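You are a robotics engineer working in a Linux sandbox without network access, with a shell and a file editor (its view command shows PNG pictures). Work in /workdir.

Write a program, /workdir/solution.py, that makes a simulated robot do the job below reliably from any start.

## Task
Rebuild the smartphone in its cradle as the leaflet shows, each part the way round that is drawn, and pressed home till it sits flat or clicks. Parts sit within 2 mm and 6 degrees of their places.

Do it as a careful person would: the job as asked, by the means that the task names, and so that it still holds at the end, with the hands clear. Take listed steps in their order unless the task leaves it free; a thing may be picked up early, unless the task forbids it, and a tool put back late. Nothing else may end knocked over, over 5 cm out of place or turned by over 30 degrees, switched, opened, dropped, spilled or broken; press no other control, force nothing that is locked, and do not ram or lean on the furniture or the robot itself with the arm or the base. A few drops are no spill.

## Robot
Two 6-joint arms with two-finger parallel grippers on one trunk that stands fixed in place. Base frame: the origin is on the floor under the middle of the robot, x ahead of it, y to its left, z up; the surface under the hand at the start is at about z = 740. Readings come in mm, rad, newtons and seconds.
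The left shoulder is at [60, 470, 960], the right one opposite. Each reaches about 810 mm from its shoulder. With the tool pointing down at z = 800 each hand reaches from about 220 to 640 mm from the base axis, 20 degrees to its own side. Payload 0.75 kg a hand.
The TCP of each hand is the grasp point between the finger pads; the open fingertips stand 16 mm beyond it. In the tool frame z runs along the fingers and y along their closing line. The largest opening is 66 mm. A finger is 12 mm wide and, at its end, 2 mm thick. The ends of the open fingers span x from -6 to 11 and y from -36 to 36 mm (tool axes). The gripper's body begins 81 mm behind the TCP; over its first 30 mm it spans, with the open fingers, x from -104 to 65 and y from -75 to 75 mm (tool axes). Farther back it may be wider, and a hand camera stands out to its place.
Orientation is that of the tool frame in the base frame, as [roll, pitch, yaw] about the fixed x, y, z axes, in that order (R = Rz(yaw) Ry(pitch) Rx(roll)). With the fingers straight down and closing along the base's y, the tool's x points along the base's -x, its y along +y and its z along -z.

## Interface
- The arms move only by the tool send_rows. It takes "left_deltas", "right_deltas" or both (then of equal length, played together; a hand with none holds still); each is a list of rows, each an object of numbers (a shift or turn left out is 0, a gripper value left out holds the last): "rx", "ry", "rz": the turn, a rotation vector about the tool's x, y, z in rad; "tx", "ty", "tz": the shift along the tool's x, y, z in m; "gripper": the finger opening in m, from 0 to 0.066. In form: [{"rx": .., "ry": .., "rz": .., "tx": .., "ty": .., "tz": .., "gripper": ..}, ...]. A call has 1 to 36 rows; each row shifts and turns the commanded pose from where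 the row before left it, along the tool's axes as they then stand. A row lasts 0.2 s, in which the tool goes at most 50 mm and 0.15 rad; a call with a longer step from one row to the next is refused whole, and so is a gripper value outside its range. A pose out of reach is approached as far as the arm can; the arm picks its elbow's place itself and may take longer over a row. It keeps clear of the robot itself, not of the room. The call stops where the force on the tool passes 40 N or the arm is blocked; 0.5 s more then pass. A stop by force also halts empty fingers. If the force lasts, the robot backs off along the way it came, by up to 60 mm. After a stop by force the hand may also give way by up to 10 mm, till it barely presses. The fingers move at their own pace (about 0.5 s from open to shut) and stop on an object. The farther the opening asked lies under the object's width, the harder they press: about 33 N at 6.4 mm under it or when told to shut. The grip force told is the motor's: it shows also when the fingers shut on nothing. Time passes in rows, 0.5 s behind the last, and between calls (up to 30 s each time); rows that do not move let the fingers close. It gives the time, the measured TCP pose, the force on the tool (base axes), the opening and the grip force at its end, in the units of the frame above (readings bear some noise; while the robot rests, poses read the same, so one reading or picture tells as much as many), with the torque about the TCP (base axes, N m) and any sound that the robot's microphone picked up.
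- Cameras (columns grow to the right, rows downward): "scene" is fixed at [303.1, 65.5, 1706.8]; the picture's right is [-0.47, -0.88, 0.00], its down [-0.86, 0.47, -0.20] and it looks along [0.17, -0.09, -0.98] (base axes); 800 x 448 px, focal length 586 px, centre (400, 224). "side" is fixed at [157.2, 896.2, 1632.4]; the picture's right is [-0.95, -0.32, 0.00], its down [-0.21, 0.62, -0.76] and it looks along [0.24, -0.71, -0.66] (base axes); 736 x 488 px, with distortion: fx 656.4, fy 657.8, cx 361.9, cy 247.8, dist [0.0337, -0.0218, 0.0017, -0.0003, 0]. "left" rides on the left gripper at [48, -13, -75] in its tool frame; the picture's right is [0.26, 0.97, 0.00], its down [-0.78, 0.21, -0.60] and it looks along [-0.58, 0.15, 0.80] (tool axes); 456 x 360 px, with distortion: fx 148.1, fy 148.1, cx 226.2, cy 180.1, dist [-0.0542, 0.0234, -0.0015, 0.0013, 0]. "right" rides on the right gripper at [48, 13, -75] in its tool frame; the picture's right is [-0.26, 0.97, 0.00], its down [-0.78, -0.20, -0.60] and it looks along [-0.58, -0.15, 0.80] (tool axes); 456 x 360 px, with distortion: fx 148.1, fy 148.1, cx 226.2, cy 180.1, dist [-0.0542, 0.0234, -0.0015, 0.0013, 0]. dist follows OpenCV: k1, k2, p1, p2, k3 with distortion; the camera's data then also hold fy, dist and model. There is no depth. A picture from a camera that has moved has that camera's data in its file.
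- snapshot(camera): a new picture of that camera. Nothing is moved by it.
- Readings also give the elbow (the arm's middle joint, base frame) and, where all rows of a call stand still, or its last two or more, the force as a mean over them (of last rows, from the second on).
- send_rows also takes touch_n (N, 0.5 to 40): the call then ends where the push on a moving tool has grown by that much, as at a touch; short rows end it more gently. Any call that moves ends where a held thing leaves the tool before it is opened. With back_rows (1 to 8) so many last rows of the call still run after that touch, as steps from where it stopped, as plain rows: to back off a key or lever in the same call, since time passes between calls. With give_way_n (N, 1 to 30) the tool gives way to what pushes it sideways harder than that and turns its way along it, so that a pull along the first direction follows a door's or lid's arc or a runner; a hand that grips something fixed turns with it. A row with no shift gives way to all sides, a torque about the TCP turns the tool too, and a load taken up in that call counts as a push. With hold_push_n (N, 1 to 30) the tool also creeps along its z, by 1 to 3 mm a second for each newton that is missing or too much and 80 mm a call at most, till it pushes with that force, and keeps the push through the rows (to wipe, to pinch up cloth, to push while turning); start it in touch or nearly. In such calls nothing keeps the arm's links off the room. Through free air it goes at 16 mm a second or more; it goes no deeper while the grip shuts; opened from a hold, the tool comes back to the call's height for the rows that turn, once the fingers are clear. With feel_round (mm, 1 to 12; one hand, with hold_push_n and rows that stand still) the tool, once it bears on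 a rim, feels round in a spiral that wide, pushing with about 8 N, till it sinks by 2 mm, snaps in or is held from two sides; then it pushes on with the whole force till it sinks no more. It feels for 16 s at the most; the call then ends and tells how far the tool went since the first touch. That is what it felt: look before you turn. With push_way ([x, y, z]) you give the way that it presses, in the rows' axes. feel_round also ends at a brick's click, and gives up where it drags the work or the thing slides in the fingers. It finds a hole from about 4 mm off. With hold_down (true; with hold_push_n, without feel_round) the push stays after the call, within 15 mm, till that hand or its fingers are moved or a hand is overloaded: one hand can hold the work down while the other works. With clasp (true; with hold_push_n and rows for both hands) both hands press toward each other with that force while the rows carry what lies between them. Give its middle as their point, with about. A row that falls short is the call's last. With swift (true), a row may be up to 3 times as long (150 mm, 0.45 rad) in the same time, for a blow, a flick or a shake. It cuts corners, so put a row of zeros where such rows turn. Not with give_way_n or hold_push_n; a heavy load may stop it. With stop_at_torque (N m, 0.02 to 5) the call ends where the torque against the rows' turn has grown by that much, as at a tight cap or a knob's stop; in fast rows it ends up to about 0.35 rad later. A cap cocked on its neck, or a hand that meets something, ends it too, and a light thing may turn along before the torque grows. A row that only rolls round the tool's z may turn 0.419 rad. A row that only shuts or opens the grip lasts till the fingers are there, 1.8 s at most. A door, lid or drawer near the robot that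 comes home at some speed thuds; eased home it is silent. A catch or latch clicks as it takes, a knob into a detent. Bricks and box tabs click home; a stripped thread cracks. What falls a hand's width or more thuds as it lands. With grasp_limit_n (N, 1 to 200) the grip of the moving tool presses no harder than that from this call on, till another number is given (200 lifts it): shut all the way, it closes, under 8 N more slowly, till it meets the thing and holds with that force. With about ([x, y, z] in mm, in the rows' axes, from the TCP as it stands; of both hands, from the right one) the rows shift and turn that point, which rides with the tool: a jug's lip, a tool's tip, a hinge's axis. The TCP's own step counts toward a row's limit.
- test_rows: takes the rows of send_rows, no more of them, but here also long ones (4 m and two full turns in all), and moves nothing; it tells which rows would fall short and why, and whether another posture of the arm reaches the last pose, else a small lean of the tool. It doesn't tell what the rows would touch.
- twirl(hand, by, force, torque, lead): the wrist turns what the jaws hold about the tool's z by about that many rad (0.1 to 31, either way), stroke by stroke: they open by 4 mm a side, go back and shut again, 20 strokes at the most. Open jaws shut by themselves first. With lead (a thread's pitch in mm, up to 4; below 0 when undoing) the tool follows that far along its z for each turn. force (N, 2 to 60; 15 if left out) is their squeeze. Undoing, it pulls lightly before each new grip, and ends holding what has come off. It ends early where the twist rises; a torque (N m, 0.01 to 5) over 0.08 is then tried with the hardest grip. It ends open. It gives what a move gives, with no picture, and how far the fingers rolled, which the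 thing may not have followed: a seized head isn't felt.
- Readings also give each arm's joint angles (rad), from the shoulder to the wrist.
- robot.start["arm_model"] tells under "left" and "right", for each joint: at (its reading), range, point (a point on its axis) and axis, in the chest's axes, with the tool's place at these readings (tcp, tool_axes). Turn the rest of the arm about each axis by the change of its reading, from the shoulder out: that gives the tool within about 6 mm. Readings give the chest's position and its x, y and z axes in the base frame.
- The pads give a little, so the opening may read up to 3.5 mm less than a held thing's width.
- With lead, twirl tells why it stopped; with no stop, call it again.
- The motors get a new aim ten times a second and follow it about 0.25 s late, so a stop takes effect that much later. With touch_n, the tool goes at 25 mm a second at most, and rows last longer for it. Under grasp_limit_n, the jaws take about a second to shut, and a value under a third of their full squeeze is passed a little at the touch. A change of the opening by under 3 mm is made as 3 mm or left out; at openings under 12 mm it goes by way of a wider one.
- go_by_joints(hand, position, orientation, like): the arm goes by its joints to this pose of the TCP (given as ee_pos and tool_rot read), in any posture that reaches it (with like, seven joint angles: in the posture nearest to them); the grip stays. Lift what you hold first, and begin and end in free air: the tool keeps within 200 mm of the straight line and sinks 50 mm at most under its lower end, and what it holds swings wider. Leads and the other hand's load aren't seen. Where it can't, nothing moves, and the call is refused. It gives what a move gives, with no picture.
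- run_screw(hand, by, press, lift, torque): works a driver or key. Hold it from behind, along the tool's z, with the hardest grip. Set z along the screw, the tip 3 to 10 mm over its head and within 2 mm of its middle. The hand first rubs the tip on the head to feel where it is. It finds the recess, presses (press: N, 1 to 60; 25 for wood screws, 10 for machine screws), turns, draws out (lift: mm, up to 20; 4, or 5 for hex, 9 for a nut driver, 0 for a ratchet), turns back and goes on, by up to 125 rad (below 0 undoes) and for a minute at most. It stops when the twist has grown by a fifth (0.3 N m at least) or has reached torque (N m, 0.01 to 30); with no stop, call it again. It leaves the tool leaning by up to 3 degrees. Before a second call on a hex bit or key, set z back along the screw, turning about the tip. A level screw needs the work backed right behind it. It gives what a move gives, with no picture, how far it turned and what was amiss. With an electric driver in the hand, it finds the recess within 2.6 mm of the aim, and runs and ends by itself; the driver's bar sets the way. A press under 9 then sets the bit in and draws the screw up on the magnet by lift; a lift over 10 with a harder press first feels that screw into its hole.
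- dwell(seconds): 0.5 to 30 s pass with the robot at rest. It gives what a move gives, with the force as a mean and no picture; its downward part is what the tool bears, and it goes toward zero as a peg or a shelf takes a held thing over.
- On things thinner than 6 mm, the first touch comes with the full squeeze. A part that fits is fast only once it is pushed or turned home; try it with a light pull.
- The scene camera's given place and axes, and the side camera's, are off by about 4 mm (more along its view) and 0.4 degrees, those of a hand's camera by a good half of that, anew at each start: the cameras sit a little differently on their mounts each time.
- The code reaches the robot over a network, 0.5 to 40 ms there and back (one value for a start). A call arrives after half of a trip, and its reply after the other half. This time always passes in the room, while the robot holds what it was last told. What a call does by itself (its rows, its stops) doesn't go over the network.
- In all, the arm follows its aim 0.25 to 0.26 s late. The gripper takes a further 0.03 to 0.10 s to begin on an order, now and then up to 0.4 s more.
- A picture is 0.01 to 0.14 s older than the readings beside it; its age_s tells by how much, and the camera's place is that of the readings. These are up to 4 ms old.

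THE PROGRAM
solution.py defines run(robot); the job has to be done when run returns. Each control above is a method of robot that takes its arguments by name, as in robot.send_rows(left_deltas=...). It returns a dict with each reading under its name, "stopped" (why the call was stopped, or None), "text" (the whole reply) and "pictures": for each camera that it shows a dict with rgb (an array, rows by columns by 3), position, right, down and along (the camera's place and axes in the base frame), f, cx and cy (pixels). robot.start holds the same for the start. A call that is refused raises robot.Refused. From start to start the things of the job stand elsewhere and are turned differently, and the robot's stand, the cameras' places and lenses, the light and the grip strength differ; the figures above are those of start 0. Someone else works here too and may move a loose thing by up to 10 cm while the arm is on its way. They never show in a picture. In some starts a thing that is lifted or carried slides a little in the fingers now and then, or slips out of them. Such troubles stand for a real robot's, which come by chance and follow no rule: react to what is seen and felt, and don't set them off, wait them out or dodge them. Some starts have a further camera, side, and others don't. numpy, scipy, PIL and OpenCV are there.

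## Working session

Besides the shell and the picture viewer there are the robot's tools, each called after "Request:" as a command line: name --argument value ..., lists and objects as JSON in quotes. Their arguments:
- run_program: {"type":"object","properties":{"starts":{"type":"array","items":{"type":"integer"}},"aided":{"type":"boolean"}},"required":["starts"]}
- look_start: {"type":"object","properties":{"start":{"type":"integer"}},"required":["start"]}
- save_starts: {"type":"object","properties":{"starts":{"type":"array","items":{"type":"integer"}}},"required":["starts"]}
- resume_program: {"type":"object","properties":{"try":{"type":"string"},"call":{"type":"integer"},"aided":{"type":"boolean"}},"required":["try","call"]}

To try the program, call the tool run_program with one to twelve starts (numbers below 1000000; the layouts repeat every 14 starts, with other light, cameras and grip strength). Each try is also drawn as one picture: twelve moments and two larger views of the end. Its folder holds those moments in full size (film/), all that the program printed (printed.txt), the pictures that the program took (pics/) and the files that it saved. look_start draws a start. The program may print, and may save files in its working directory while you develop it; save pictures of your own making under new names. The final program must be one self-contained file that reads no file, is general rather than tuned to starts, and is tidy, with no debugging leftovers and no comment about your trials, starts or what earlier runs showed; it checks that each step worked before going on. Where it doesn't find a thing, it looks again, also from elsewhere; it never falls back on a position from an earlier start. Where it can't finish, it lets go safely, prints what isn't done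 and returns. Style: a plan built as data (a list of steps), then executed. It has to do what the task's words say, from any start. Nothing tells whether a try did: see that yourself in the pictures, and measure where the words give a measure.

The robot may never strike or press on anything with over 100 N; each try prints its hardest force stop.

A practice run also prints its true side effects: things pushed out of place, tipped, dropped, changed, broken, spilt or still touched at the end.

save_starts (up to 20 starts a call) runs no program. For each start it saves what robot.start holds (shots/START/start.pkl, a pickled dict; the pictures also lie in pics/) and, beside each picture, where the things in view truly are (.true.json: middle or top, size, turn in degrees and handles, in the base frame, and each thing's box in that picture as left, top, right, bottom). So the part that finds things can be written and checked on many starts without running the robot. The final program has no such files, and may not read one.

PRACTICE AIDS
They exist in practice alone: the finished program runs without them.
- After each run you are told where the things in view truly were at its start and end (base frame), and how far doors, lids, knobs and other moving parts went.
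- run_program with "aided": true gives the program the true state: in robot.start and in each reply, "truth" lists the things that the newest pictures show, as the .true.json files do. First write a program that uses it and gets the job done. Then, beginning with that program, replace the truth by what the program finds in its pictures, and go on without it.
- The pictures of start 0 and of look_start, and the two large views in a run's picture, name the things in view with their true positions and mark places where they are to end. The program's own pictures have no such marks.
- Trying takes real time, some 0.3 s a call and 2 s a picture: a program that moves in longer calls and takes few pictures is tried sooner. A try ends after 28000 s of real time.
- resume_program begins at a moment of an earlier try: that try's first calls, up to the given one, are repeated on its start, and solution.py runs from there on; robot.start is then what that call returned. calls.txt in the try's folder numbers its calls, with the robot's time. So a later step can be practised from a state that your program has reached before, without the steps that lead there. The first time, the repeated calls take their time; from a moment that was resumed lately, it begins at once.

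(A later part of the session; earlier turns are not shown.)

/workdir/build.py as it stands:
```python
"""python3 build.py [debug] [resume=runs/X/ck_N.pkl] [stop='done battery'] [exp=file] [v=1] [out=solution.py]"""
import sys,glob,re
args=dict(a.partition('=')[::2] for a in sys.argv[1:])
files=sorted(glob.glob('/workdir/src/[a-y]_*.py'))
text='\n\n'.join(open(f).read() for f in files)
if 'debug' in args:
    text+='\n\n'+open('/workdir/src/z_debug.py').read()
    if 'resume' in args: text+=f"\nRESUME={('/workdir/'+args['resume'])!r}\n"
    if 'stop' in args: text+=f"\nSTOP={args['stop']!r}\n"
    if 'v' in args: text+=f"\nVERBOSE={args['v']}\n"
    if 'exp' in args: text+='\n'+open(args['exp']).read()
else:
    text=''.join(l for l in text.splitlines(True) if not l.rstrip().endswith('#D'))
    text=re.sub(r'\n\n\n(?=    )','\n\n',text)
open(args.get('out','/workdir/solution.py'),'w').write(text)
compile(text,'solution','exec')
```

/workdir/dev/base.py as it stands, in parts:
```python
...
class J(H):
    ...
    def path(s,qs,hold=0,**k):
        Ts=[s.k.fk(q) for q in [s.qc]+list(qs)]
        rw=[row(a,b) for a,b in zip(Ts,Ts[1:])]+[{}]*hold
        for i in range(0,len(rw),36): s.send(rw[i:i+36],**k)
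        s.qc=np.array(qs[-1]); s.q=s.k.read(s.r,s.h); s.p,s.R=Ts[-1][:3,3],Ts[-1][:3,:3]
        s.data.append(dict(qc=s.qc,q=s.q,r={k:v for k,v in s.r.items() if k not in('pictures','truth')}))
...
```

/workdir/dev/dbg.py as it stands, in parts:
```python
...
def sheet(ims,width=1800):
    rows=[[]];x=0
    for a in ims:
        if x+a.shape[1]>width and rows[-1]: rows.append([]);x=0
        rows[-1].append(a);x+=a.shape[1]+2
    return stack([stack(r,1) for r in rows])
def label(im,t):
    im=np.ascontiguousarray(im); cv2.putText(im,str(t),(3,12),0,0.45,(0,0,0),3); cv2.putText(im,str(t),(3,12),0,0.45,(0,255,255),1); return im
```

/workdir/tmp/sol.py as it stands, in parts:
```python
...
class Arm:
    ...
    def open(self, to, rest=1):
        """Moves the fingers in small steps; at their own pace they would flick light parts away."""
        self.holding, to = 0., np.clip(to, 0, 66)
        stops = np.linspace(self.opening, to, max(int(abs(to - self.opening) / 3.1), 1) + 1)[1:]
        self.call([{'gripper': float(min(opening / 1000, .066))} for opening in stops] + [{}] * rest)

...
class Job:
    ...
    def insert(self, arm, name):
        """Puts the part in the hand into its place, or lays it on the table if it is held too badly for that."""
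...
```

```bash
cd /workdir && for n in "speaker cover" "board cover" "chip shield"; do echo "== $n"; for f in runs/061_*/trace.txt runs/074_*/trace.txt; do a=$(grep "INSPECT $n" $f | tail -1 | cut -c24-85); b=$(grep "done $n" $f | tail -1 | sed 's/.*truth//'); c=$(grep "done main board" $f | tail -1| sed 's/.*truth//' | cut -c1-35); echo "${f:5:11} $a $b | board $c"; done; done
```

```text
== speaker cover
061_start60  3 [ -0.04  -0.13  -0.84   0.39  30.87 -10.52] misfit [ 0.34 -  [488.0, -5.0, 768.0] yaw -91.0 tilt 0 [768.0, 769.0] | board  [572.0, -5.0, 764.0] yaw -90.0 til
061_start61  3 [ -0.23   0.12  -0.68  -5.83  29.79 -14.07] misfit [ 0.62 -  [488.0, -55.0, 768.0] yaw -91.0 tilt 0 [768.0, 769.0] | board  [572.0, -55.0, 764.0] yaw -90.0 ti
061_start62  3 [-0.16  0.01 -0.78 -6.37 41.54  3.16] misfit [ 0.26 -0.23]  [488.0, 45.0, 768.0] yaw -90.0 tilt 0 [768.0, 769.0] | board  [572.0, 45.0, 764.0] yaw -90.0 til
061_start63  3 [ -0.28  -0.14  -0.69 -14.83  27.66 -21.01] misfit [ 0.86 -  [488.0, 45.0, 768.0] yaw -91.0 tilt 0 [768.0, 769.0] | board  [572.0, 45.0, 764.0] yaw -90.0 til
061_start64  3 [ -0.14   0.17  -0.87  -5.65  37.82 -15.83] misfit [ 0.58 -  [489.0, -55.0, 768.0] yaw -91.0 tilt 0 [768.0, 769.0] | board  [572.0, -55.0, 764.0] yaw -90.0 ti
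061_start65  3 [-0.24 -0.25 -0.76 -7.28 41.27  0.  ] misfit [ 0.25 -0.18]  [488.0, 95.0, 768.0] yaw -90.0 tilt 0 [768.0, 769.0] | board  [572.0, 95.0, 764.0] yaw -90.0 til
061_start66  3 [ -0.36  -0.27  -0.73 -14.94  36.12  -3.36] misfit [0.45 0.  [488.0, 45.0, 768.0] yaw -90.0 tilt 0 [768.0, 769.0] | board  [572.0, 45.0, 764.0] yaw -90.0 til
061_start67  3 [ -0.22  -0.01  -0.82 -10.79  27.84  -0.8 ] misfit [ 0.25 -  [489.0, 45.0, 768.0] yaw -90.0 tilt 0 [768.0, 769.0] | board  [572.0, 45.0, 764.0] yaw -90.0 til
061_start68  3 [ -0.21  -0.26  -0.73  -6.66  37.71 -20.33] misfit [ 0.78 -  [488.0, 45.0, 768.0] yaw -91.0 tilt 0 [768.0, 769.0] | board  [572.0, 45.0, 764.0] yaw -90.0 til
061_start69   | board  [571.0, 46.0, 764.0] yaw -90.0 til
074_start72  3 [-0.13 -0.32 -0.76  3.18 22.06 -2.75] misfit [ 0.34 -0.47]  [488.0, -55.0, 768.0] yaw -90.0 tilt 0 [768.0, 769.0] | board  [572.0, -54.0, 764.0] yaw -90.0 ti
074_start73  3 [  0.2    1.45  -1.16  -4.53 -25.35 -37.51] misfit [ 1.81 -  [488.0, 45.0, 768.0] yaw -91.0 tilt 0 [768.0, 769.0] | board  [572.0, 45.0, 764.0] yaw -90.0 til
074_start74  3 [ -0.12  -0.14  -0.73  -1.29  51.27 -15.72] misfit [ 0.56 -  [488.0, -5.0, 768.0] yaw -91.0 tilt 0 [768.0, 769.0] | board  [572.0, -5.0, 764.0] yaw -90.0 til
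074_start75  3 [ -0.15  -0.1   -0.89  -6.36  50.6  -15.44] misfit [ 0.59 -  [488.0, -55.0, 768.0] yaw -91.0 tilt 0 [768.0, 769.0] | board  [572.0, -55.0, 764.0] yaw -90.0 ti
074_start76  3 [-0.26 -0.19 -0.75 -2.36 36.85 12.81] misfit [ 0.62 -0.36]  [488.0, 45.0, 768.0] yaw -89.0 tilt 0 [768.0, 769.0] | board  [572.0, 45.0, 764.0] yaw -90.0 til
074_start77  3 [ -0.11   0.03  -0.86 -15.89  27.78   9.74] misfit [ 0.39 -  [488.0, 45.0, 768.0] yaw -89.0 tilt 0 [768.0, 769.0] | board  [572.0, 44.0, 764.0] yaw -90.0 til
074_start78  3 [-0.24  0.1  -0.64 -4.9  36.93 -9.46] misfit [ 0.5  -0.16]  [488.0, -55.0, 768.0] yaw -91.0 tilt 0 [768.0, 769.0] | board  [572.0, -55.0, 764.0] yaw -90.0 ti
074_start79  3 [ -0.43   0.52  -0.68 -23.3   31.49  -8.56] misfit [0.66 0.  [488.0, 95.0, 768.0] yaw -90.0 tilt 0 [768.0, 769.0] | board  [572.0, 95.0, 764.0] yaw -90.0 til
074_start80  3 [-0.12 -0.29 -0.78  2.9  40.45 -8.41] misfit [ 0.37 -0.34]  [488.0, 45.0, 768.0] yaw -91.0 tilt 0 [768.0, 769.0] | board  [572.0, 45.0, 764.0] yaw -90.0 til
074_start81  3 [-0.31 -0.07 -0.8  -4.79 32.93  8.08] misfit [ 0.54 -0.37]  [488.0, 45.0, 768.0] yaw -90.0 tilt 0 [768.0, 769.0] | board  [572.0, 45.0, 764.0] yaw -90.0 til
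074_start82  3 [-0.44 -0.39 -0.57 -5.85 50.08  3.32] misfit [0.55 0.04]  [488.0, 45.0, 768.0] yaw -90.0 tilt 0 [768.0, 769.0] | board  [572.0, 45.0, 764.0] yaw -90.0 til
074_start83  3 [ -0.12  -0.13  -0.84 -11.54  32.71  -0.25] misfit [ 0.14 -  [488.0, 45.0, 768.0] yaw -90.0 tilt 0 [768.0, 769.0] | board  [572.0, 45.0, 764.0] yaw -90.0 til
== board cover
061_start60  [ -0.03  -0.32   0.18  -0.58   7.11 -49.28] misfit [1.4  0.29  [572.0, -5.0, 768.0] yaw -93.0 tilt 0 [768.0, 769.0] | board  [572.0, -5.0, 764.0] yaw -90.0 til
061_start61  [-0.21 -0.42  0.45  2.52 -2.83 -6.89] misfit [0.51 0.55]  [572.0, -55.0, 768.0] yaw -90.0 tilt 0 [768.0, 769.0] | board  [572.0, -55.0, 764.0] yaw -90.0 ti
061_start62  [  0.16  -0.27  -0.2    9.71 -11.9    5.92] misfit [0.34 0.21  [572.0, 45.0, 768.0] yaw -90.0 tilt 0 [768.0, 769.0] | board  [572.0, 45.0, 764.0] yaw -90.0 til
061_start63  [ -0.01  -0.02   0.05   3.2  -14.91  -2.5 ] misfit [0.08 0.31  [572.0, 45.0, 768.0] yaw -90.0 tilt 0 [768.0, 769.0] | board  [572.0, 45.0, 764.0] yaw -90.0 til
061_start64  [ -0.18  -0.29   0.61  -7.96   2.63 -18.55] misfit [0.7  0.86  [572.0, -55.0, 768.0] yaw -91.0 tilt 0 [768.0, 769.0] | board  [572.0, -55.0, 764.0] yaw -90.0 ti
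061_start65  [ -0.07  -0.17   0.27  10.58   6.43 -10.57] misfit [0.37 0.63  [572.0, 95.0, 768.0] yaw -91.0 tilt 0 [768.0, 769.0] | board  [572.0, 95.0, 764.0] yaw -90.0 til
061_start66  [  0.14  -0.49  -0.43  -0.52 -22.77  -3.84] misfit [ 0.54 -0.  [572.0, 45.0, 768.0] yaw -90.0 tilt 0 [768.0, 769.0] | board  [572.0, 45.0, 764.0] yaw -90.0 til
061_start67  [  0.18  -0.3   -0.34  -1.13 -15.66   3.02] misfit [ 0.33 -0.  [572.0, 45.0, 768.0] yaw -90.0 tilt 0 [768.0, 769.0] | board  [572.0, 45.0, 764.0] yaw -90.0 til
061_start68  [  0.14  -0.29  -0.24  -2.39  -5.74 -11.61] misfit [ 0.46 -0.  [572.0, 45.0, 768.0] yaw -90.0 tilt 0 [768.0, 769.0] | board  [572.0, 45.0, 764.0] yaw -90.0 til
061_start69   | board  [571.0, 46.0, 764.0] yaw -90.0 til
074_start72  [ -0.15  -0.7    0.41   1.69  -9.68 -11.19] misfit [0.84 0.57  [572.0, -55.0, 768.0] yaw -90.0 tilt 0 [768.0, 769.0] | board  [572.0, -54.0, 764.0] yaw -90.0 ti
074_start73  [ 0.44  0.18 -0.34  4.04 -9.13 -2.84] misfit [ 0.52 -0.12]  [572.0, 45.0, 768.0] yaw -89.0 tilt 0 [768.0, 769.0] | board  [572.0, 45.0, 764.0] yaw -90.0 til
074_start74  [ -0.01  -0.44   0.25  -0.15   4.84 -23.04] misfit [0.72 0.31  [572.0, -5.0, 768.0] yaw -91.0 tilt 0 [768.0, 769.0] | board  [572.0, -5.0, 764.0] yaw -90.0 til
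074_start75  [-0.19 -0.13  0.41 -1.01  1.06 -9.27] misfit [0.44 0.45]  [572.0, -55.0, 768.0] yaw -90.0 tilt 0 [768.0, 769.0] | board  [572.0, -55.0, 764.0] yaw -90.0 ti
074_start76  [  0.12  -0.27  -0.34   3.64 -12.82  -3.99] misfit [ 0.32 -0.  [572.0, 45.0, 768.0] yaw -90.0 tilt 0 [768.0, 769.0] | board  [572.0, 45.0, 764.0] yaw -90.0 til
074_start77  [ 0.12  0.17 -0.    7.92 -7.98  2.43] misfit [0.2  0.31]  [572.0, 45.0, 768.0] yaw -90.0 tilt 0 [768.0, 769.0] | board  [572.0, 44.0, 764.0] yaw -90.0 til
074_start78  [  0.04  -0.08   0.     4.19 -17.88  -6.81] misfit [0.22 0.33  [572.0, -55.0, 768.0] yaw -90.0 tilt 0 [768.0, 769.0] | board  [572.0, -55.0, 764.0] yaw -90.0 ti
074_start79  [-0.24  0.2   0.4   1.35 -3.61 -5.04] misfit [0.38 0.48]  [572.0, 95.0, 768.0] yaw -90.0 tilt 0 [768.0, 769.0] | board  [572.0, 95.0, 764.0] yaw -90.0 til
074_start80  [  0.31  -0.28  -0.45   0.44 -14.29   0.22] misfit [ 0.32 -0.  [572.0, 45.0, 768.0] yaw -90.0 tilt 0 [768.0, 769.0] | board  [572.0, 45.0, 764.0] yaw -90.0 til
074_start81  [  0.04  -0.04  -0.15   6.82 -15.79   7.49] misfit [0.25 0.23  [572.0, 45.0, 768.0] yaw -90.0 tilt 0 [768.0, 769.0] | board  [572.0, 45.0, 764.0] yaw -90.0 til
074_start82  [-0.02 -0.29 -0.17  1.84 -6.1  -5.31] misfit [ 0.35 -0.05]  [572.0, 45.0, 768.0] yaw -90.0 tilt 0 [768.0, 769.0] | board  [572.0, 45.0, 764.0] yaw -90.0 til
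074_start83  [  0.05  -0.05   0.02   5.93 -17.53   3.13] misfit [0.14 0.39  [572.0, 45.0, 768.0] yaw -90.0 tilt 0 [768.0, 769.0] | board  [572.0, 45.0, 764.0] yaw -90.0 til
== chip shield
061_start60  [  0.01   0.05  -0.21  -8.28 -36.19  -5.95] misfit [0.1  0.21  [571.0, 7.0, 766.0] yaw -90.0 tilt 0 [764.0, 767.0] | board  [572.0, -5.0, 764.0] yaw -90.0 til
061_start61  [ -0.04   0.07   0.02  10.81 -45.19  -2.68] misfit [0.1  0.55  [572.0, -43.0, 766.0] yaw -90.0 tilt 0 [764.0, 767.0] | board  [572.0, -55.0, 764.0] yaw -90.0 ti
061_start62  [ -0.18   0.13  -0.11  -0.53 -33.23 -59.1 ] misfit [0.91 0.19  [572.0, 57.0, 766.0] yaw -93.0 tilt 0 [764.0, 767.0] | board  [572.0, 45.0, 764.0] yaw -90.0 til
061_start63  [  0.09   0.02  -0.26  -4.51 -30.69 -33.4 ] misfit [0.5  0.07  [572.0, 56.0, 766.0] yaw -92.0 tilt 0 [764.0, 767.0] | board  [572.0, 45.0, 764.0] yaw -90.0 til
061_start64  [ -0.08   0.08  -0.06  13.39 -63.28 -20.39] misfit [0.34 0.68  [572.0, -43.0, 766.0] yaw -91.0 tilt 0 [764.0, 767.0] | board  [572.0, -55.0, 764.0] yaw -90.0 ti
061_start65  [ -0.16   0.09  -0.12 -12.66 -38.12 -36.8 ] misfit [0.62 0.37  [572.0, 106.0, 766.0] yaw -93.0 tilt 0 [764.0, 767.0] | board  [572.0, 95.0, 764.0] yaw -90.0 til
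061_start66  [  0.05  -0.11  -0.15   0.4  -19.71 -36.43] misfit [0.49 0.03  [572.0, 56.0, 766.0] yaw -92.0 tilt 0 [764.0, 767.0] | board  [572.0, 45.0, 764.0] yaw -90.0 til
061_start67  [ -0.12  -0.06  -0.15  -4.93 -21.39  -0.34] misfit [0.12 0.1   [572.0, 57.0, 766.0] yaw -90.0 tilt 0 [764.0, 767.0] | board  [572.0, 45.0, 764.0] yaw -90.0 til
061_start68  [ -0.16  -0.02  -0.24  -6.85 -11.67 -14.61] misfit [ 0.34 -0.  [572.0, 56.0, 766.0] yaw -92.0 tilt 0 [764.0, 767.0] | board  [572.0, 45.0, 764.0] yaw -90.0 til
061_start69   | board  [571.0, 46.0, 764.0] yaw -90.0 til
074_start72  [  0.14   0.14  -0.13   8.11 -47.71  -4.52] misfit [0.2  0.39  [571.0, -43.0, 766.0] yaw -90.0 tilt 0 [764.0, 767.0] | board  [572.0, -54.0, 764.0] yaw -90.0 ti
074_start73  [ -0.06   0.1   -0.61 -24.26 -14.11  47.77] misfit [ 0.65 -0.  [573.0, 54.0, 767.0] yaw -91.0 tilt 2 [764.0, 769.0] | board  [572.0, 45.0, 764.0] yaw -90.0 til
074_start74  [  0.07   0.01  -0.09   8.58 -24.28 -33.47] misfit [0.48 0.23  [572.0, 6.0, 766.0] yaw -91.0 tilt 0 [764.0, 767.0] | board  [572.0, -5.0, 764.0] yaw -90.0 til
074_start75  [  0.03   0.02  -0.07  20.19 -66.03  -0.38] misfit [0.05 0.76  [572.0, -43.0, 766.0] yaw -90.0 tilt 0 [764.0, 767.0] | board  [572.0, -55.0, 764.0] yaw -90.0 ti
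074_start76  [ -0.04  -0.04  -0.34 -17.78 -29.27 -16.27] misfit [0.25 0.13  [572.0, 56.0, 766.0] yaw -90.0 tilt 0 [764.0, 767.0] | board  [572.0, 45.0, 764.0] yaw -90.0 til
074_start77  [  0.08   0.06  -0.27 -10.08 -33.92 -50.  ] misfit [0.7  0.15  [572.0, 57.0, 766.0] yaw -93.0 tilt 0 [764.0, 767.0] | board  [572.0, 44.0, 764.0] yaw -90.0 til
074_start78  [  0.11   0.17  -0.08  24.21 -46.74  -6.71] misfit [0.24 0.63  [572.0, -43.0, 766.0] yaw -90.0 tilt 0 [764.0, 767.0] | board  [572.0, -55.0, 764.0] yaw -90.0 ti
074_start79  [ -0.03   0.08  -0.29  -7.04 -39.76 -26.26] misfit [0.36 0.15  [572.0, 106.0, 766.0] yaw -92.0 tilt 0 [764.0, 767.0] | board  [572.0, 95.0, 764.0] yaw -90.0 til
074_start80  [ -0.01  -0.06  -0.32  -0.21 -33.92  -7.71] misfit [ 0.13 -0.  [572.0, 56.0, 766.0] yaw -91.0 tilt 0 [764.0, 767.0] | board  [572.0, 45.0, 764.0] yaw -90.0 til
074_start81  [ -0.06  -0.08  -0.14   1.33 -31.9  -28.08] misfit [0.4  0.16  [572.0, 57.0, 766.0] yaw -92.0 tilt 0 [764.0, 767.0] | board  [572.0, 45.0, 764.0] yaw -90.0 til
074_start82  [-0.22  0.05 -0.13 -9.07 -5.52 -5.76] misfit [0.29 0.02]  [572.0, 56.0, 766.0] yaw -91.0 tilt 0 [764.0, 767.0] | board  [572.0, 45.0, 764.0] yaw -90.0 til
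074_start83  [ -0.14   0.03  -0.23  -9.35 -22.78 -15.85] misfit [0.34 0.09  [572.0, 57.0, 766.0] yaw -91.0 tilt 0 [764.0, 767.0] | board  [572.0, 45.0, 764.0] yaw -90.0 til
```

```bash
cd /workdir && for s in 79 80; do f=runs/074_start$s/trace.txt; n=$(grep -n "LEG battery" $f | head -1 | cut -d: -f1); sed -n "$n,$((n+52))p" $f | grep -v "cradle\|screen frame\|wide mat\|back cover" | cut -c1-190; echo; done
```

```text
LEG battery left cost 0.0 heading 0 lean 28 tilt [0. 0.]
   run t=921.1 miss [-1.84  2.51 -2.86] [12.71  2.3  -0.97] F [-4.   3.4  2.3] sag [-0.  2.  3. -1. -1. 11.] q [-0.6   0.26  2.36  1.21  0.3   1.42]
  picture 128 t=921.1
  picture 129 t=921.1
   ends battery [0.67 0.22 1.5 ]
   see l battery         like 0.80 sup 0.53 shift [ 1.98 -1.12  0.96] [  1.   2. -13.] chi 6.1 blur 0.77
   OFFSET battery [-135.53  216.6    -9.37   -0.06   -4.38   20.26]
   run t=924.6 miss [0.11 0.32 0.79] [ 5.38  2.18 -8.53] F [-3.7  2.7  1.6] sag [-0.  2.  3. -0.  1.  7.] q [-0.58  0.33  2.38  1.6   0.26  1.01]
  picture 130 t=924.6
   see l battery         like 0.75 sup 0.56 shift [ 0.11 -0.65  1.84] [2. 0. 4.] chi 8.8 blur 0.71
   OFFSET battery [-135.53  216.23   -8.65   -0.97   -7.09   22.83]
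   run t=927.6 miss [-0.37 -0.58  0.82] [-1.31  1.28  4.86] F [-3.1  3.1  4.3] sag [-0.  2.  3. -2.  2. 10.] q [-0.58  0.34  2.38  1.61  0.26  1.02]
   run t=929.4 miss [ 0.26 -0.82  0.62] [ 3.52 -1.72 -0.38] F [-3.3  2.6  3.5] sag [-1.  1.  3.  0.  2. 10.] q [-0.58  0.36  2.38  1.71  0.26  0.91]
   run t=931.1 miss [ 0.87  0.14 -0.55] [ 3.98 -4.48  2.63] F [-2.2  3.4  4.1] sag [-0.  1.  3.  1.  0. 11.] q [-0.58  0.36  2.38  1.67  0.25  0.95]
   run t=932.8 miss [ 0.27 -0.46  0.26] [ 4.04 -1.7  -1.49] F [-2.5  2.6  3.8] sag [ 0.  1.  4.  3. -0. 11.] q [-0.58  0.36  2.38  1.7   0.26  0.92]
   at [ 0.27 -0.46  0.26] opening 66
   shut [-0.49  0.83  0.14] width 52.4 of 53
CK 544 held battery t=937 truth [392.0, 311.0, 785.0] yaw -87.0 tilt 1 [782.0, 788.0]
   run t=940.3 miss [ 2.61 -4.65  5.44] [  8.26 -11.87 -16.39] F [-6.7  7.4  1.9] sag [ 1. -3.  7. -8. -9. -1.] q [-0.79  0.81  1.3   0.54  0.7   2.01]
  picture 131 t=940.3
   see l battery         like 0.94 sup 0.75 shift [0.29 0.22 2.89] [ 31. -23.   5.] chi 3.7 blur 0.76
   OFFSET battery [ -1.25   3.56  16.96  -9.27 -43.79  24.6 ]
   run t=942.9 miss [-0.68  0.03  0.87] [ 0.5  -3.13  0.42] F [-6.7  8.3  1.3] sag [ -0.  -3.   7.  -8. -10.  -2.] q [-0.78  0.83  1.28  0.5   0.67  2.05]
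  picture 132 t=942.9
   see l battery         like 0.92 sup 0.72 shift [-0.   -0.05 -0.04] [-1. -7.  0.] chi 0.4 blur 0.80
   OFFSET battery [  2.22  -1.44   8.88 -31.17 -40.87   0.55]
   run t=945.3 miss [1.18 0.24 0.13] [1.01 2.16 1.34] F [-7.   7.   2.2] sag [ 1. -3.  7. -8. -9. -1.] q [-0.78  0.84  1.29  0.5   0.67  2.05]
   run t=947.0 miss [ 0.78  0.82 -0.06] [ 2.78  2.12 -2.69] F [-6.2  7.1  3.2] sag [ 1. -3.  7. -7. -8. -3.] q [-0.78  0.84  1.29  0.5   0.67  2.05]
   run t=948.7 miss [0.32 1.34 0.38] [-0.78 -1.67  3.36] F [-6.5  7.8  1.5] sag [ 1. -3.  7. -7. -9. -1.] q [-0.78  0.84  1.28  0.49  0.68  2.06]
   run t=950.4 miss [ 0.54  1.03 -0.41] [-0.67 -1.71  3.38] F [-7.5  7.6  2.8] sag [ 1. -2.  6. -7. -9.  2.] q [-0.78  0.85  1.28  0.5   0.67  2.06]
   run t=952.2 miss [-0.4  -0.26 -0.46] [3.02 2.14 0.31] F [-7.   8.3  2.6] sag [ 1. -2.  6. -6. -7.  2.] q [-0.78  0.85  1.29  0.5   0.66  2.05]
   push [1.63 0.73 0.34] [-30. -36.   2.]
   push [ 1.01 -0.64  0.44] [-27. -34.   5.]
   push [-0.9  -0.87  0.92] [ -7. -25.   5.]
  picture 133 t=959.8
   see l battery         like 0.93 sup 0.75 shift [-0.   -0.03  0.05] [4. 7. 1.] chi 0.5 blur 0.80
   OFFSET battery [ -0.74   1.05   2.03  -0.02 -16.51  10.86]
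  DRAWN battery True corner [-1.02 -0.74  1.56] [ -0. -17.  11.] worst [-1.32 -0.39]
   run t=964.0 miss [-0.02 -1.11  1.52] [-4.34 -1.85 -1.49] F [-5.5  5.8  2.6] sag [  1.  -3.   7. -12. -10.   1.] q [-0.78  0.83  1.29  0.5   0.67  2.05]
  picture 134 t=964.0

LEG battery left cost 0.0 heading 0 lean 28 tilt [0. 0.]
   run t=874.7 miss [-1.55  2.41 -3.67] [13.4   4.15 -3.44] F [-3.   4.9  1.9] sag [-1. -2.  1. -1.  3. -1.] q [-0.82  0.38  2.1   0.8   0.61  1.24]
  picture 118 t=874.7
  picture 119 t=874.7
   ends battery [0.57 0.14 1.67]
   see l battery         like 0.78 sup 0.57 shift [ 1.43 -1.02  0.99] [ 2.  2. -7.] chi 5.2 blur 0.55
   OFFSET battery [-137.61  197.84   -9.62   -1.79   -2.74  353.87]
   run t=877.7 miss [-0.22 -0.48  0.1 ] [ 5.04 -3.19  2.22] F [-2.9  4.9  1.6] sag [-2. -3.  0.  0.  1. -0.] q [-0.81  0.43  2.14  0.9   0.54  1.12]
  picture 120 t=877.7
   see l battery         like 0.64 sup 0.54 shift [ 0.2  -0.49  1.02] [2. 1. 2.] chi 5.2 blur 0.56
   OFFSET battery [-137.39  197.56   -9.26   -2.25   -3.38  355.23]
   run t=880.7 miss [ 0.25 -0.52  0.57] [ 2.73 -0.49  2.7 ] F [-2.8  4.6  2.1] sag [-1. -3.  1.  1.  1.  3.] q [-0.81  0.44  2.14  0.92  0.53  1.1 ]
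   run t=882.5 miss [0.05 0.45 0.03] [ 3.83  0.56 -3.09] F [-3.9  4.1  2.6] sag [-1. -2.  1.  2.  2.  2.] q [-0.81  0.46  2.13  0.94  0.53  1.06]
   at [0.05 0.45 0.03] opening 66
   shut [-0.52  2.38  0.47] width 52.2 of 53
CK 505 held battery t=887 truth [390.0, 242.0, 783.0] yaw -69.0 tilt 0 [780.0, 786.0]
   run t=890.2 miss [ 1.14 -2.96  6.03] [ 4.87 -9.02 -2.7 ] F [-3.5  4.7  1.4] sag [ -0.  -4.   6. -11.  -5.   4.] q [-0.84  0.93  1.07  0.45  0.81  1.99]
  picture 121 t=890.2
   see l battery         like 0.91 sup 0.72 shift [-0.24  0.27  3.4 ] [ 31. -21.  -3.] chi 4.1 blur 0.64
   OFFSET battery [ -0.56   2.33  16.7   -8.89 -46.9    3.51]
   run t=892.6 miss [ 1.07 -2.41  0.89] [-0.91 -2.01 -4.22] F [-6.4  8.5  2.1] sag [  1.  -7.   7. -13.  -7.   1.] q [-0.83  0.94  1.07  0.43  0.79  2.  ]
  picture 122 t=892.6
   see l battery         like 0.92 sup 0.73 shift [-0.04 -0.1   0.13] [ 8. 10.  0.] chi 0.7 blur 0.68
   OFFSET battery [  0.52   0.74   9.14 -22.87 -23.68   2.96]
   run t=895.2 miss [-1.02  0.48 -1.5 ] [ 8.79  1.08 -3.14] F [-7.2  8.3  2.3] sag [-0. -6.  6. -6. -6. -1.] q [-0.83  0.94  1.07  0.44  0.77  1.98]
   run t=897.0 miss [-0.64  0.26 -0.03] [-4.55  0.12  3.35] F [-6.5  8.4  1.8] sag [-0. -6.  6. -8. -5.  0.] q [-0.83  0.95  1.06  0.44  0.78  1.99]
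   run t=898.7 miss [ 0.31  1.58 -1.48] [ 5.46 -1.19 -0.01] F [-6.9  8.3  2.3] sag [-0. -5.  5. -6. -5.  1.] q [-0.83  0.95  1.07  0.44  0.77  1.98]
   run t=900.4 miss [-0.92  1.49 -1.11] [-1.8   0.28  1.02] F [-8.   7.9  2.7] sag [-1. -4.  4. -6. -4.  2.] q [-0.83  0.96  1.06  0.45  0.77  1.98]
   run t=902.1 miss [-0.32 -0.23 -1.29] [1.8  0.42 0.23] F [-7.3  8.6  3.4] sag [-1. -4.  3. -5. -3.  2.] q [-0.83  0.95  1.07  0.45  0.76  1.97]
   push [1.88 1.12 1.03] [-32. -36.  -2.]
   push [-0.06 -1.07  1.24] [-28. -31.   2.]
   push [-3.7  -2.46  1.89] [  2. -14.  13.]
  picture 123 t=909.7
   see l battery         like 0.91 sup 0.74 shift [0.01 0.07 0.06] [-2.  3. -1.] chi 0.3 blur 0.66
   OFFSET battery [-3.19  2.61  2.21  1.38 -7.23  9.03]
  DRAWN battery True corner [-3.43 -2.36  2.04] [ 1. -7.  9.] worst [-3.43 -2.34]
   run t=913.6 miss [-0.44 -1.53  0.25] [-0.34 -0.51 -2.57] F [-4.4  4.2  1.5] sag [-2. -6.  3. -4. -3. -1.] q [-0.83  0.94  1.08  0.45  0.77  1.97]
  picture 124 t=913.6
   see l battery         like 0.89 sup 0.70 shift [ 0.04 -0.04 -0.21] [  2. -18.   0.] chi 1.0 blur 0.67
   OFFSET battery [  2.08  -0.06   9.18 -26.46 -53.06   5.17]
```

```bash
cd /workdir && for s in 79 80; do f=runs/074_start$s/trace.txt; n=$(grep -n "LEG battery" $f | head -1 | cut -d: -f1); sed -n "$n,$((n+14))p" $f | grep -v "run t" | cut -c1-190; echo; done; echo; for f in runs/061_*/trace.txt runs/074_*/trace.txt; do n=$(grep -n "LEG battery" $f | head -1 | cut -d: -f1); [ -n "$n" ] && echo ${f:5:11} $(sed -n "$n,$((n+40))p" $f | grep "see . battery" | head -3 | sed 's/.*like//; s/\] \[.*chi/] chi/; s/blur.*//' | tr '\n' '|') $(grep "held battery" $f | head -1 | sed 's/.*truth//' | cut -c1-16); done
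python3 - <<'E'
import sys; sys.path.insert(0,'/workdir/dev')
import pickle,cv2,numpy as np,dbg
ims=[]
for r,idx in (('074_start79',(129,130)),('074_start80',(119,120))):
    L=pickle.load(open(f'/workdir/runs/{r}/log.pkl','rb'))
    for i in idx: ims.append(dbg.label(cv2.resize(np.ascontiguousarray(L[i]['pic']['rgb'][...,::-1]),None,fx=1.42,fy=1.42,interpolation=cv2.INTER_CUBIC),f'{r} {i}'))
cv2.imwrite('/workdir/tmp/v.png',dbg.sheet(ims,1300))
E
```

```text
LEG battery left cost 0.0 heading 0 lean 28 tilt [0. 0.]
  picture 128 t=921.1
   see l wide mat        like 0.90 sup 0.64 shift [-1.07  2.35 -2.21] [-35.  -3.  12.] chi 12.6 blur 0.82
   see l back cover      like 0.56 sup 0.39 shift [-1.22 -0.5   1.4 ] [11.  8.  0.] chi 4.2 blur 0.76
   see l back cover      like 0.90 sup 0.75 shift [-1.17 -5.48  1.44] [-15. -12. -20.] chi 2.1 blur 0.76
  picture 129 t=921.1
   see l wide mat        like 0.88 sup 0.65 shift [-0.35  0.33 -0.41] [-6. -3. -0.] chi 5.4 blur 0.84
   ends battery [0.67 0.22 1.5 ]
   see l battery         like 0.80 sup 0.53 shift [ 1.98 -1.12  0.96] [  1.   2. -13.] chi 6.1 blur 0.77
   OFFSET battery [-135.53  216.6    -9.37   -0.06   -4.38   20.26]
  picture 130 t=924.6
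   see l wide mat        like 0.84 sup 0.63 shift [-0.6  -0.77 -0.86] [-6.  0. -4.] chi 4.8 blur 0.77
   see l battery         like 0.75 sup 0.56 shift [ 0.11 -0.65  1.84] [2. 0. 4.] chi 8.8 blur 0.71

LEG battery left cost 0.0 heading 0 lean 28 tilt [0. 0.]
  picture 118 t=874.7
   see l wide mat        like 0.83 sup 0.60 shift [-0.98  1.61 -1.79] [-29.  -1.   9.] chi 9.8 blur 0.69
   see l back cover      like 0.19 sup 0.23 shift [ 0.31 -0.13  0.71] [2. 7. 2.] chi 2.3 blur 0.56
   see l back cover      like 0.82 sup 0.69 shift [3.3  1.6  1.49] [-27. -19.  -2.] chi 1.6 blur 0.56
  picture 119 t=874.7
   see l wide mat        like 0.87 sup 0.65 shift [-0.32  0.56 -0.59] [-11.  -2.   0.] chi 6.7 blur 0.55
   ends battery [0.57 0.14 1.67]
   see l battery         like 0.78 sup 0.57 shift [ 1.43 -1.02  0.99] [ 2.  2. -7.] chi 5.2 blur 0.55
   OFFSET battery [-137.61  197.84   -9.62   -1.79   -2.74  353.87]
  picture 120 t=877.7
   see l wide mat        like 0.85 sup 0.65 shift [-0.46 -0.33 -0.84] [-6. -1. -3.] chi 4.5 blur 0.55
   see l battery         like 0.64 sup 0.54 shift [ 0.2  -0.49  1.02] [2. 1. 2.] chi 5.2 blur 0.56


061_start60 0.64 sup 0.55 shift [ 1.43 -1.15 0.69] chi 4.7 | 0.52 sup 0.53 shift [ 0.11 -0.43 0.78] chi 4.2 | 0.94 sup 0.81 shift [-0.03 -0.98 4.75] chi 3.2 | [424.0, 225.0,
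061_start61 0.92 sup 0.72 shift [0.11 0.26 0.47] chi 2.3 | 0.92 sup 0.73 shift [-0.1 -0.19 0.45] chi 2.6 | 0.91 sup 0.76 shift [0.49 0.11 0.52] chi 0.8 | [394.0, 217.0,
061_start62 0.92 sup 0.78 shift [ 0.29 -1.37 1.42] chi 6.2 | 0.92 sup 0.79 shift [ 0.06 -0.19 1.61] chi 8.0 | 0.93 sup 0.79 shift [-0.11 -0.53 1.16] chi 2.3 | [423.0, 303.0,
061_start63 0.89 sup 0.70 shift [ 0.11 -0.02 0.78] chi 3.0 | 0.90 sup 0.71 shift [ 0.2 -0.14 0.65] chi 3.1 | 0.86 sup 0.65 shift [0.5 0.08 0.6 ] chi 1.6 | [437.0, 297.0,
061_start64 0.94 sup 0.78 shift [-0.33 -2.86 0.74] chi 6.3 | 0.93 sup 0.79 shift [ 0.48 -0.39 0.8 ] chi 5.5 | 0.92 sup 0.79 shift [0.18 0.33 1.02] chi 1.9 | [398.0, 206.0,
061_start65 0.95 sup 0.85 shift [0.04 0.28 0.16] chi 1.3 | 0.96 sup 0.86 shift [ 0.13 -0.11 0.41] chi 2.8 | 0.95 sup 0.80 shift [2.51 0.06 1.82] chi 3.2 | [394.0, 310.0,
061_start66 0.90 sup 0.68 shift [0.16 0.04 0.54] chi 2.3 | 0.91 sup 0.68 shift [ 0.11 -0.17 0.84] chi 3.7 | 0.89 sup 0.66 shift [-0.26 0.14 1.09] chi 1.4 | [390.0, 241.0,
061_start67 0.93 sup 0.71 shift [-0.1 0.34 0.2 ] chi 1.3 | 0.92 sup 0.75 shift [0.01 0.07 0.24] chi 1.4 | 0.91 sup 0.68 shift [-0.47 0.22 0.47] chi 1.1 | [381.0, 273.0,
061_start68 0.88 sup 0.68 shift [-0.05 -1.13 0.92] chi 3.7 | 0.89 sup 0.71 shift [ 0.14 -0.22 1.19] chi 5.1 | [404.0, 341.0,
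074_start72 0.95 sup 0.80 shift [ 0.13 -3.79 0.31] chi 7.5 | 0.95 sup 0.82 shift [ 0.13 -0.51 0.45] chi 3.9 | 0.91 sup 0.79 shift [-0.12 0.34 0.2 ] chi 1.1 | [399.0, 162.0,
074_start73 0.95 sup 0.80 shift [-0.12 0.37 0.05] chi 1.1 | 0.95 sup 0.83 shift [ 0.11 -0.1 0.51] chi 2.6 | 0.94 sup 0.77 shift [-0.33 0.13 -2.61] chi 2.9 | [417.0, 274.0,
074_start74 0.89 sup 0.70 shift [ 0.52 -0.12 0.94] chi 3.9 | 0.89 sup 0.70 shift [ 0.04 -0.17 1.01] chi 4.4 | [425.0, 225.0,
074_start75 0.94 sup 0.78 shift [0.02 0.29 0.33] chi 1.7 | 0.94 sup 0.78 shift [-0.04 -0.05 0.36] chi 1.9 | 0.92 sup 0.78 shift [0.09 0.13 0.23] chi 0.4 | [395.0, 215.0,
074_start76 0.88 sup 0.70 shift [ 0.07 -0.96 1. ] chi 4.3 | 0.90 sup 0.72 shift [ 0.24 -0.45 1.44] chi 6.9 | 0.91 sup 0.76 shift [-0.03 -0.17 1.2 ] chi 1.9 | [425.0, 303.0,
074_start77 0.84 sup 0.65 shift [ 0.95 -1.1 1.25] chi 5.8 | 0.87 sup 0.71 shift [ 0. -0.49 1.82] chi 8.3 | 0.89 sup 0.71 shift [0.29 0.08 1.56] chi 2.5 | [436.0, 298.0,
074_start78 0.94 sup 0.80 shift [ 0.5 -0.4 1.1] chi 5.2 | 0.94 sup 0.81 shift [ 0.04 -0.33 1. ] chi 5.4 | 0.91 sup 0.78 shift [-0.09 0.24 0.65] chi 1.1 | [398.0, 205.0,
074_start79 0.80 sup 0.53 shift [ 1.98 -1.12 0.96] chi 6.1 | 0.75 sup 0.56 shift [ 0.11 -0.65 1.84] chi 8.8 | 0.94 sup 0.75 shift [0.29 0.22 2.89] chi 3.7 | [392.0, 311.0,
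074_start80 0.78 sup 0.57 shift [ 1.43 -1.02 0.99] chi 5.2 | 0.64 sup 0.54 shift [ 0.2 -0.49 1.02] chi 5.2 | 0.91 sup 0.72 shift [-0.24 0.27 3.4 ] chi 4.1 | [390.0, 242.0,
074_start81 0.90 sup 0.67 shift [ 0.51 -0.73 0.99] chi 4.5 | 0.92 sup 0.72 shift [ 0.23 -0.19 1.53] chi 6.7 | 0.92 sup 0.69 shift [0.01 0.18 0.87] chi 1.1 | [383.0, 272.0,
074_start82 [406.0, 342.0,
074_start83 [432.0, 355.0,
```

View /workdir/tmp/v.png

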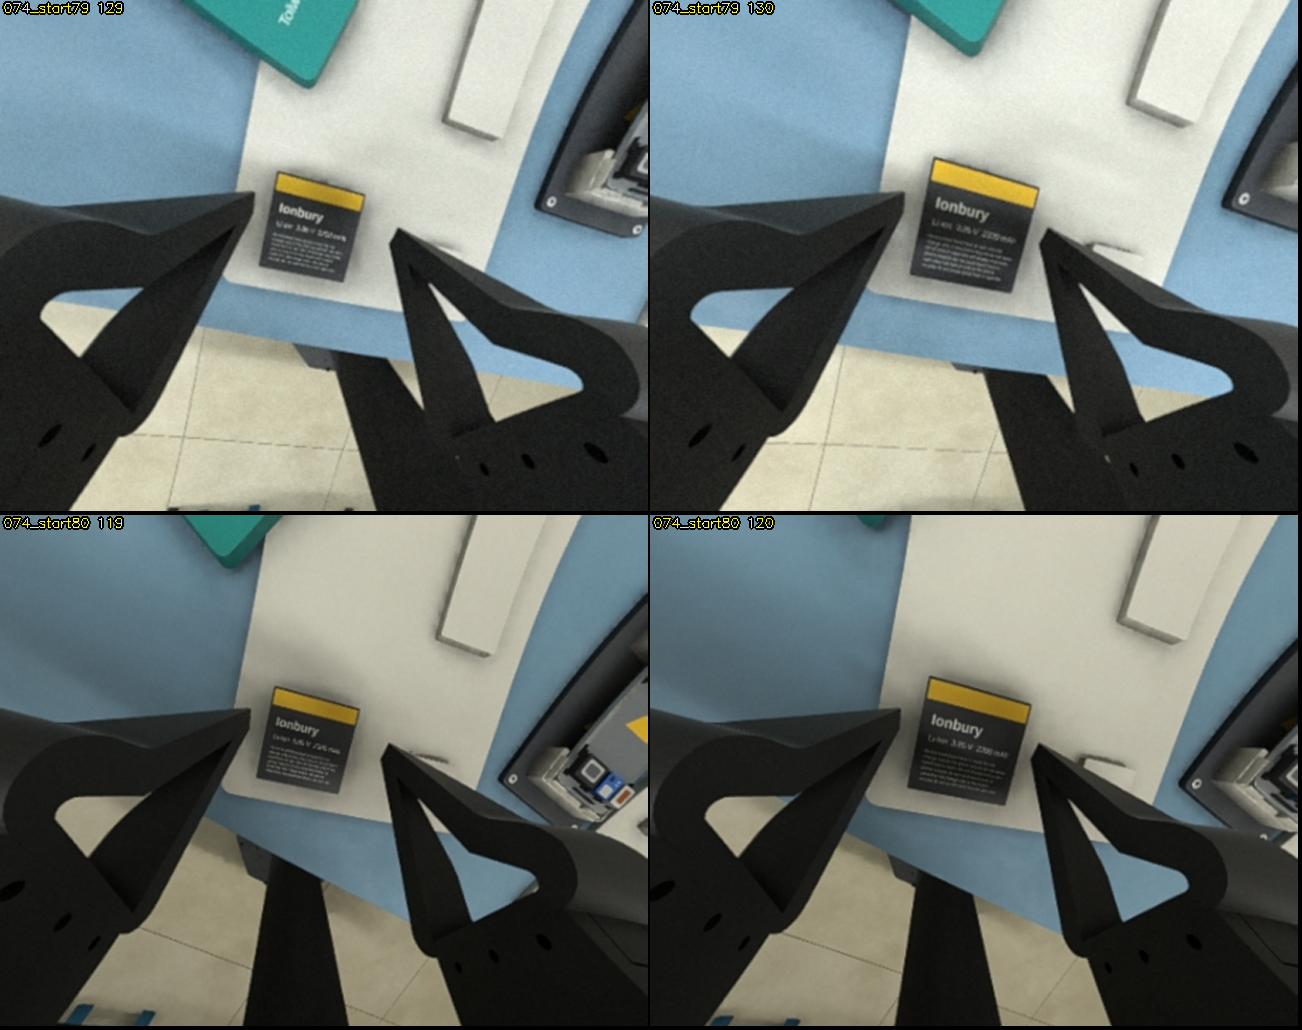

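```bash
cd /workdir && cat dev/offline.py | head -80; ls tmp/*.py | tr '\n' ' '; for f in runs/074_*/trace.txt; do echo ${f:5:11} $(grep "see . wide mat" $f | sed 's/.*like//; s/sup.*chi//; s/blur.*//' | tr '\n' '|'); done
```

```text
import sys,os,subprocess
subprocess.run('python3 /workdir/build.py debug out=/workdir/tmp/sol.py v=0',shell=True,check=True)
sys.path.insert(0,'/workdir/tmp')
import sol; from sol import *
class FakeArm:
    def __init__(s,l): s.hand=l['cam']; s.tool=s.hand+' tool'; s.camera=s.hand+' camera'; s.opening=l['opening']; s.blur=l['blur']
def scene(l,drop=(),cam=spread(.5,.5,.003,.003)):
    b=Belief(); arm=FakeArm(l)
    b.put(arm.camera,None,l['world'],cam); b.put(arm.tool,arm.camera,l['poses'][arm.tool],spread(.01,.01,1e-4,1e-4))
    for n,T in l['poses'].items():
        if n in SHAPES and n not in drop:
            p=l['parents'][n]; p=p if p in SHAPES or p==arm.tool else None
            b.put(n,p,inv(l['poses'][p])@T if p else l['world']@T,spread(.3,.2,.003,.003))
    return Sight(None,b),arm,Picture(l['pic'],arm.blur)
tmp/a1.py tmp/b1.py tmp/bite.py tmp/bt1.py tmp/c1.py tmp/c2.py tmp/c3.py tmp/c4.py tmp/c5.py tmp/crop.py tmp/d1.py tmp/dr.py tmp/dr2.py tmp/dr3.py tmp/e.py tmp/e1.py tmp/e2.py tmp/e3.py tmp/e4.py tmp/e5.py tmp/e_nudge.py tmp/e_watch.py tmp/ed.py tmp/f1.py tmp/f2.py tmp/f3.py tmp/f4.py tmp/f5.py tmp/flip1.py tmp/fp1.py tmp/fp2.py tmp/g0.py tmp/g1.py tmp/g2.py tmp/g3.py tmp/g4.py tmp/h1.py tmp/hold.py tmp/hold2.py tmp/hold3.py tmp/hold4.py tmp/ins.py tmp/k1.py tmp/k2.py tmp/k3.py tmp/like.py tmp/mont.py tmp/o1.py tmp/o2.py tmp/o3.py tmp/o4.py tmp/o5.py tmp/o6.py tmp/o7.py tmp/o8.py tmp/p1.py tmp/p2.py tmp/p3.py tmp/p4.py tmp/pk1.py tmp/pk2.py tmp/plan.py tmp/plan2.py tmp/pr.py tmp/pr1.py tmp/q1.py tmp/q2.py tmp/raw.py tmp/reach.py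 tmp/s1.py tmp/sh1.py tmp/sol.py tmp/spy.py tmp/sum.py tmp/sw1.py tmp/sw2.py tmp/t1.py tmp/t2.py tmp/t3.py tmp/t4.py tmp/track.py tmp/v.py tmp/v2.py tmp/x1.py tmp/x2.py tmp/x3.py tmp/x4.py tmp/x_body.py tmp/x_grip.py 074_start72 0.85 1.5 | 0.85 0.1 | 0.87 0.5 | 0.85 3.0 | 0.87 4.5 | 0.82 2.2 | 0.91 3.1 | 0.91 2.5 | 0.88 0.8 | 0.76 7.8 | 0.80 3.1 | 0.74 2.5 | 0.65 4.1 | 0.66 1.4 | 0.66 1.5 | 0.62 2.4 |
074_start73 0.82 1.9 | 0.82 0.3 | 0.83 1.7 | 0.90 2.2 | 0.89 4.9 | 0.84 1.8 | 0.91 1.7 | 0.89 0.9 | 0.75 2.4 | 0.75 0.9 | 0.78 1.5 | 0.73 4.5 | 0.79 2.2 |
074_start74 0.84 1.7 | 0.83 0.4 | 0.83 0.6 | 0.71 2.7 | 0.76 1.8 | 0.69 3.7 | 0.74 2.4 | 0.91 1.9 | 0.85 0.8 | 0.90 1.1 | 0.84 1.0 | 0.73 1.6 | 0.72 2.3 | 0.71 1.6 | 0.71 3.4 | 0.66 4.4 | 0.68 2.6 |
074_start75 0.86 2.4 | 0.87 0.4 | 0.85 0.8 | 0.87 2.4 | 0.88 1.8 | 0.86 1.7 | 0.90 1.9 | 0.85 1.1 | 0.83 2.7 | 0.83 2.1 | 0.86 1.1 | 0.69 5.7 | 0.62 2.2 |
074_start76 0.85 2.0 | 0.85 0.5 | 0.87 0.8 | 0.89 2.3 | 0.89 1.6 | 0.76 2.0 | 0.88 2.2 | 0.91 1.7 | 0.92 4.6 | 0.88 1.2 | 0.77 5.6 | 0.76 2.2 | 0.74 2.9 | 0.73 2.5 | 0.72 1.0 |
074_start77 0.87 2.4 | 0.87 0.5 | 0.86 1.8 | 0.85 1.9 | 0.85 1.9 | 0.84 1.0 | 0.85 1.9 | 0.82 2.4 | 0.81 1.8 | 0.84 8.1 | 0.84 4.5 | 0.83 4.8 |
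074_start78 0.86 1.8 | 0.86 0.2 | 0.88 1.6 | 0.86 2.7 | 0.87 1.5 | 0.86 1.3 | 0.90 1.6 | 0.90 1.6 | 0.86 1.3 | 0.81 3.0 | 0.80 2.9 | 0.79 4.4 | 0.73 7.9 | 0.72 5.3 |
074_start79 0.88 2.7 | 0.88 0.4 | 0.88 1.4 | 0.87 2.7 | 0.88 2.3 | 0.86 2.1 | 0.89 1.4 | 0.88 1.2 | 0.88 3.8 | 0.86 0.6 | 0.88 2.0 | 0.86 2.1 | 0.91 1.9 | 0.90 3.5 | 0.90 12.6 | 0.88 5.4 | 0.84 4.8 | 0.85 1.4 | 0.86 1.6 | 0.86 2.3 | 0.81 9.6 | 0.80 2.0 |
074_start80 0.82 2.4 | 0.82 0.4 | 0.83 0.6 | 0.84 2.2 | 0.86 1.9 | 0.85 2.8 | 0.93 2.1 | 0.91 1.3 | 0.85 1.0 | 0.83 9.8 | 0.87 6.7 | 0.85 4.5 | 0.76 5.4 | 0.94 2.3 |
074_start81 0.88 3.0 | 0.88 0.4 | 0.89 1.6 | 0.88 1.9 | 0.87 6.0 | 0.72 2.1 | 0.88 1.6 | 0.89 1.7 | 0.85 1.1 | 0.77 4.5 | 0.75 2.4 | 0.81 4.9 | 0.82 4.0 | 0.69 2.4 |
074_start82 0.86 2.5 | 0.85 0.2 | 0.85 1.5 | 0.84 2.6 | 0.88 3.7 | 0.86 1.6 | 0.93 1.1 | 0.90 1.0 | 0.78 7.1 | 0.74 3.1 | 0.73 2.5 | 0.80 4.9 | 0.72 3.7 | 0.76 1.3 | 0.74 4.4 | 0.69 2.3 |
074_start83 0.88 0.9 | 0.88 0.2 | 0.87 0.9 | 0.87 2.4 | 0.89 2.5 | 0.67 0.7 | 0.94 1.4 | 0.89 1.3 | 0.80 6.2 | 0.74 3.1 | 0.74 1.9 | 0.75 1.2 | 0.76 4.0 | 0.52 3.6 | 0.68 1.3 | 0.79 8.5 | 0.80 3.6 |
```

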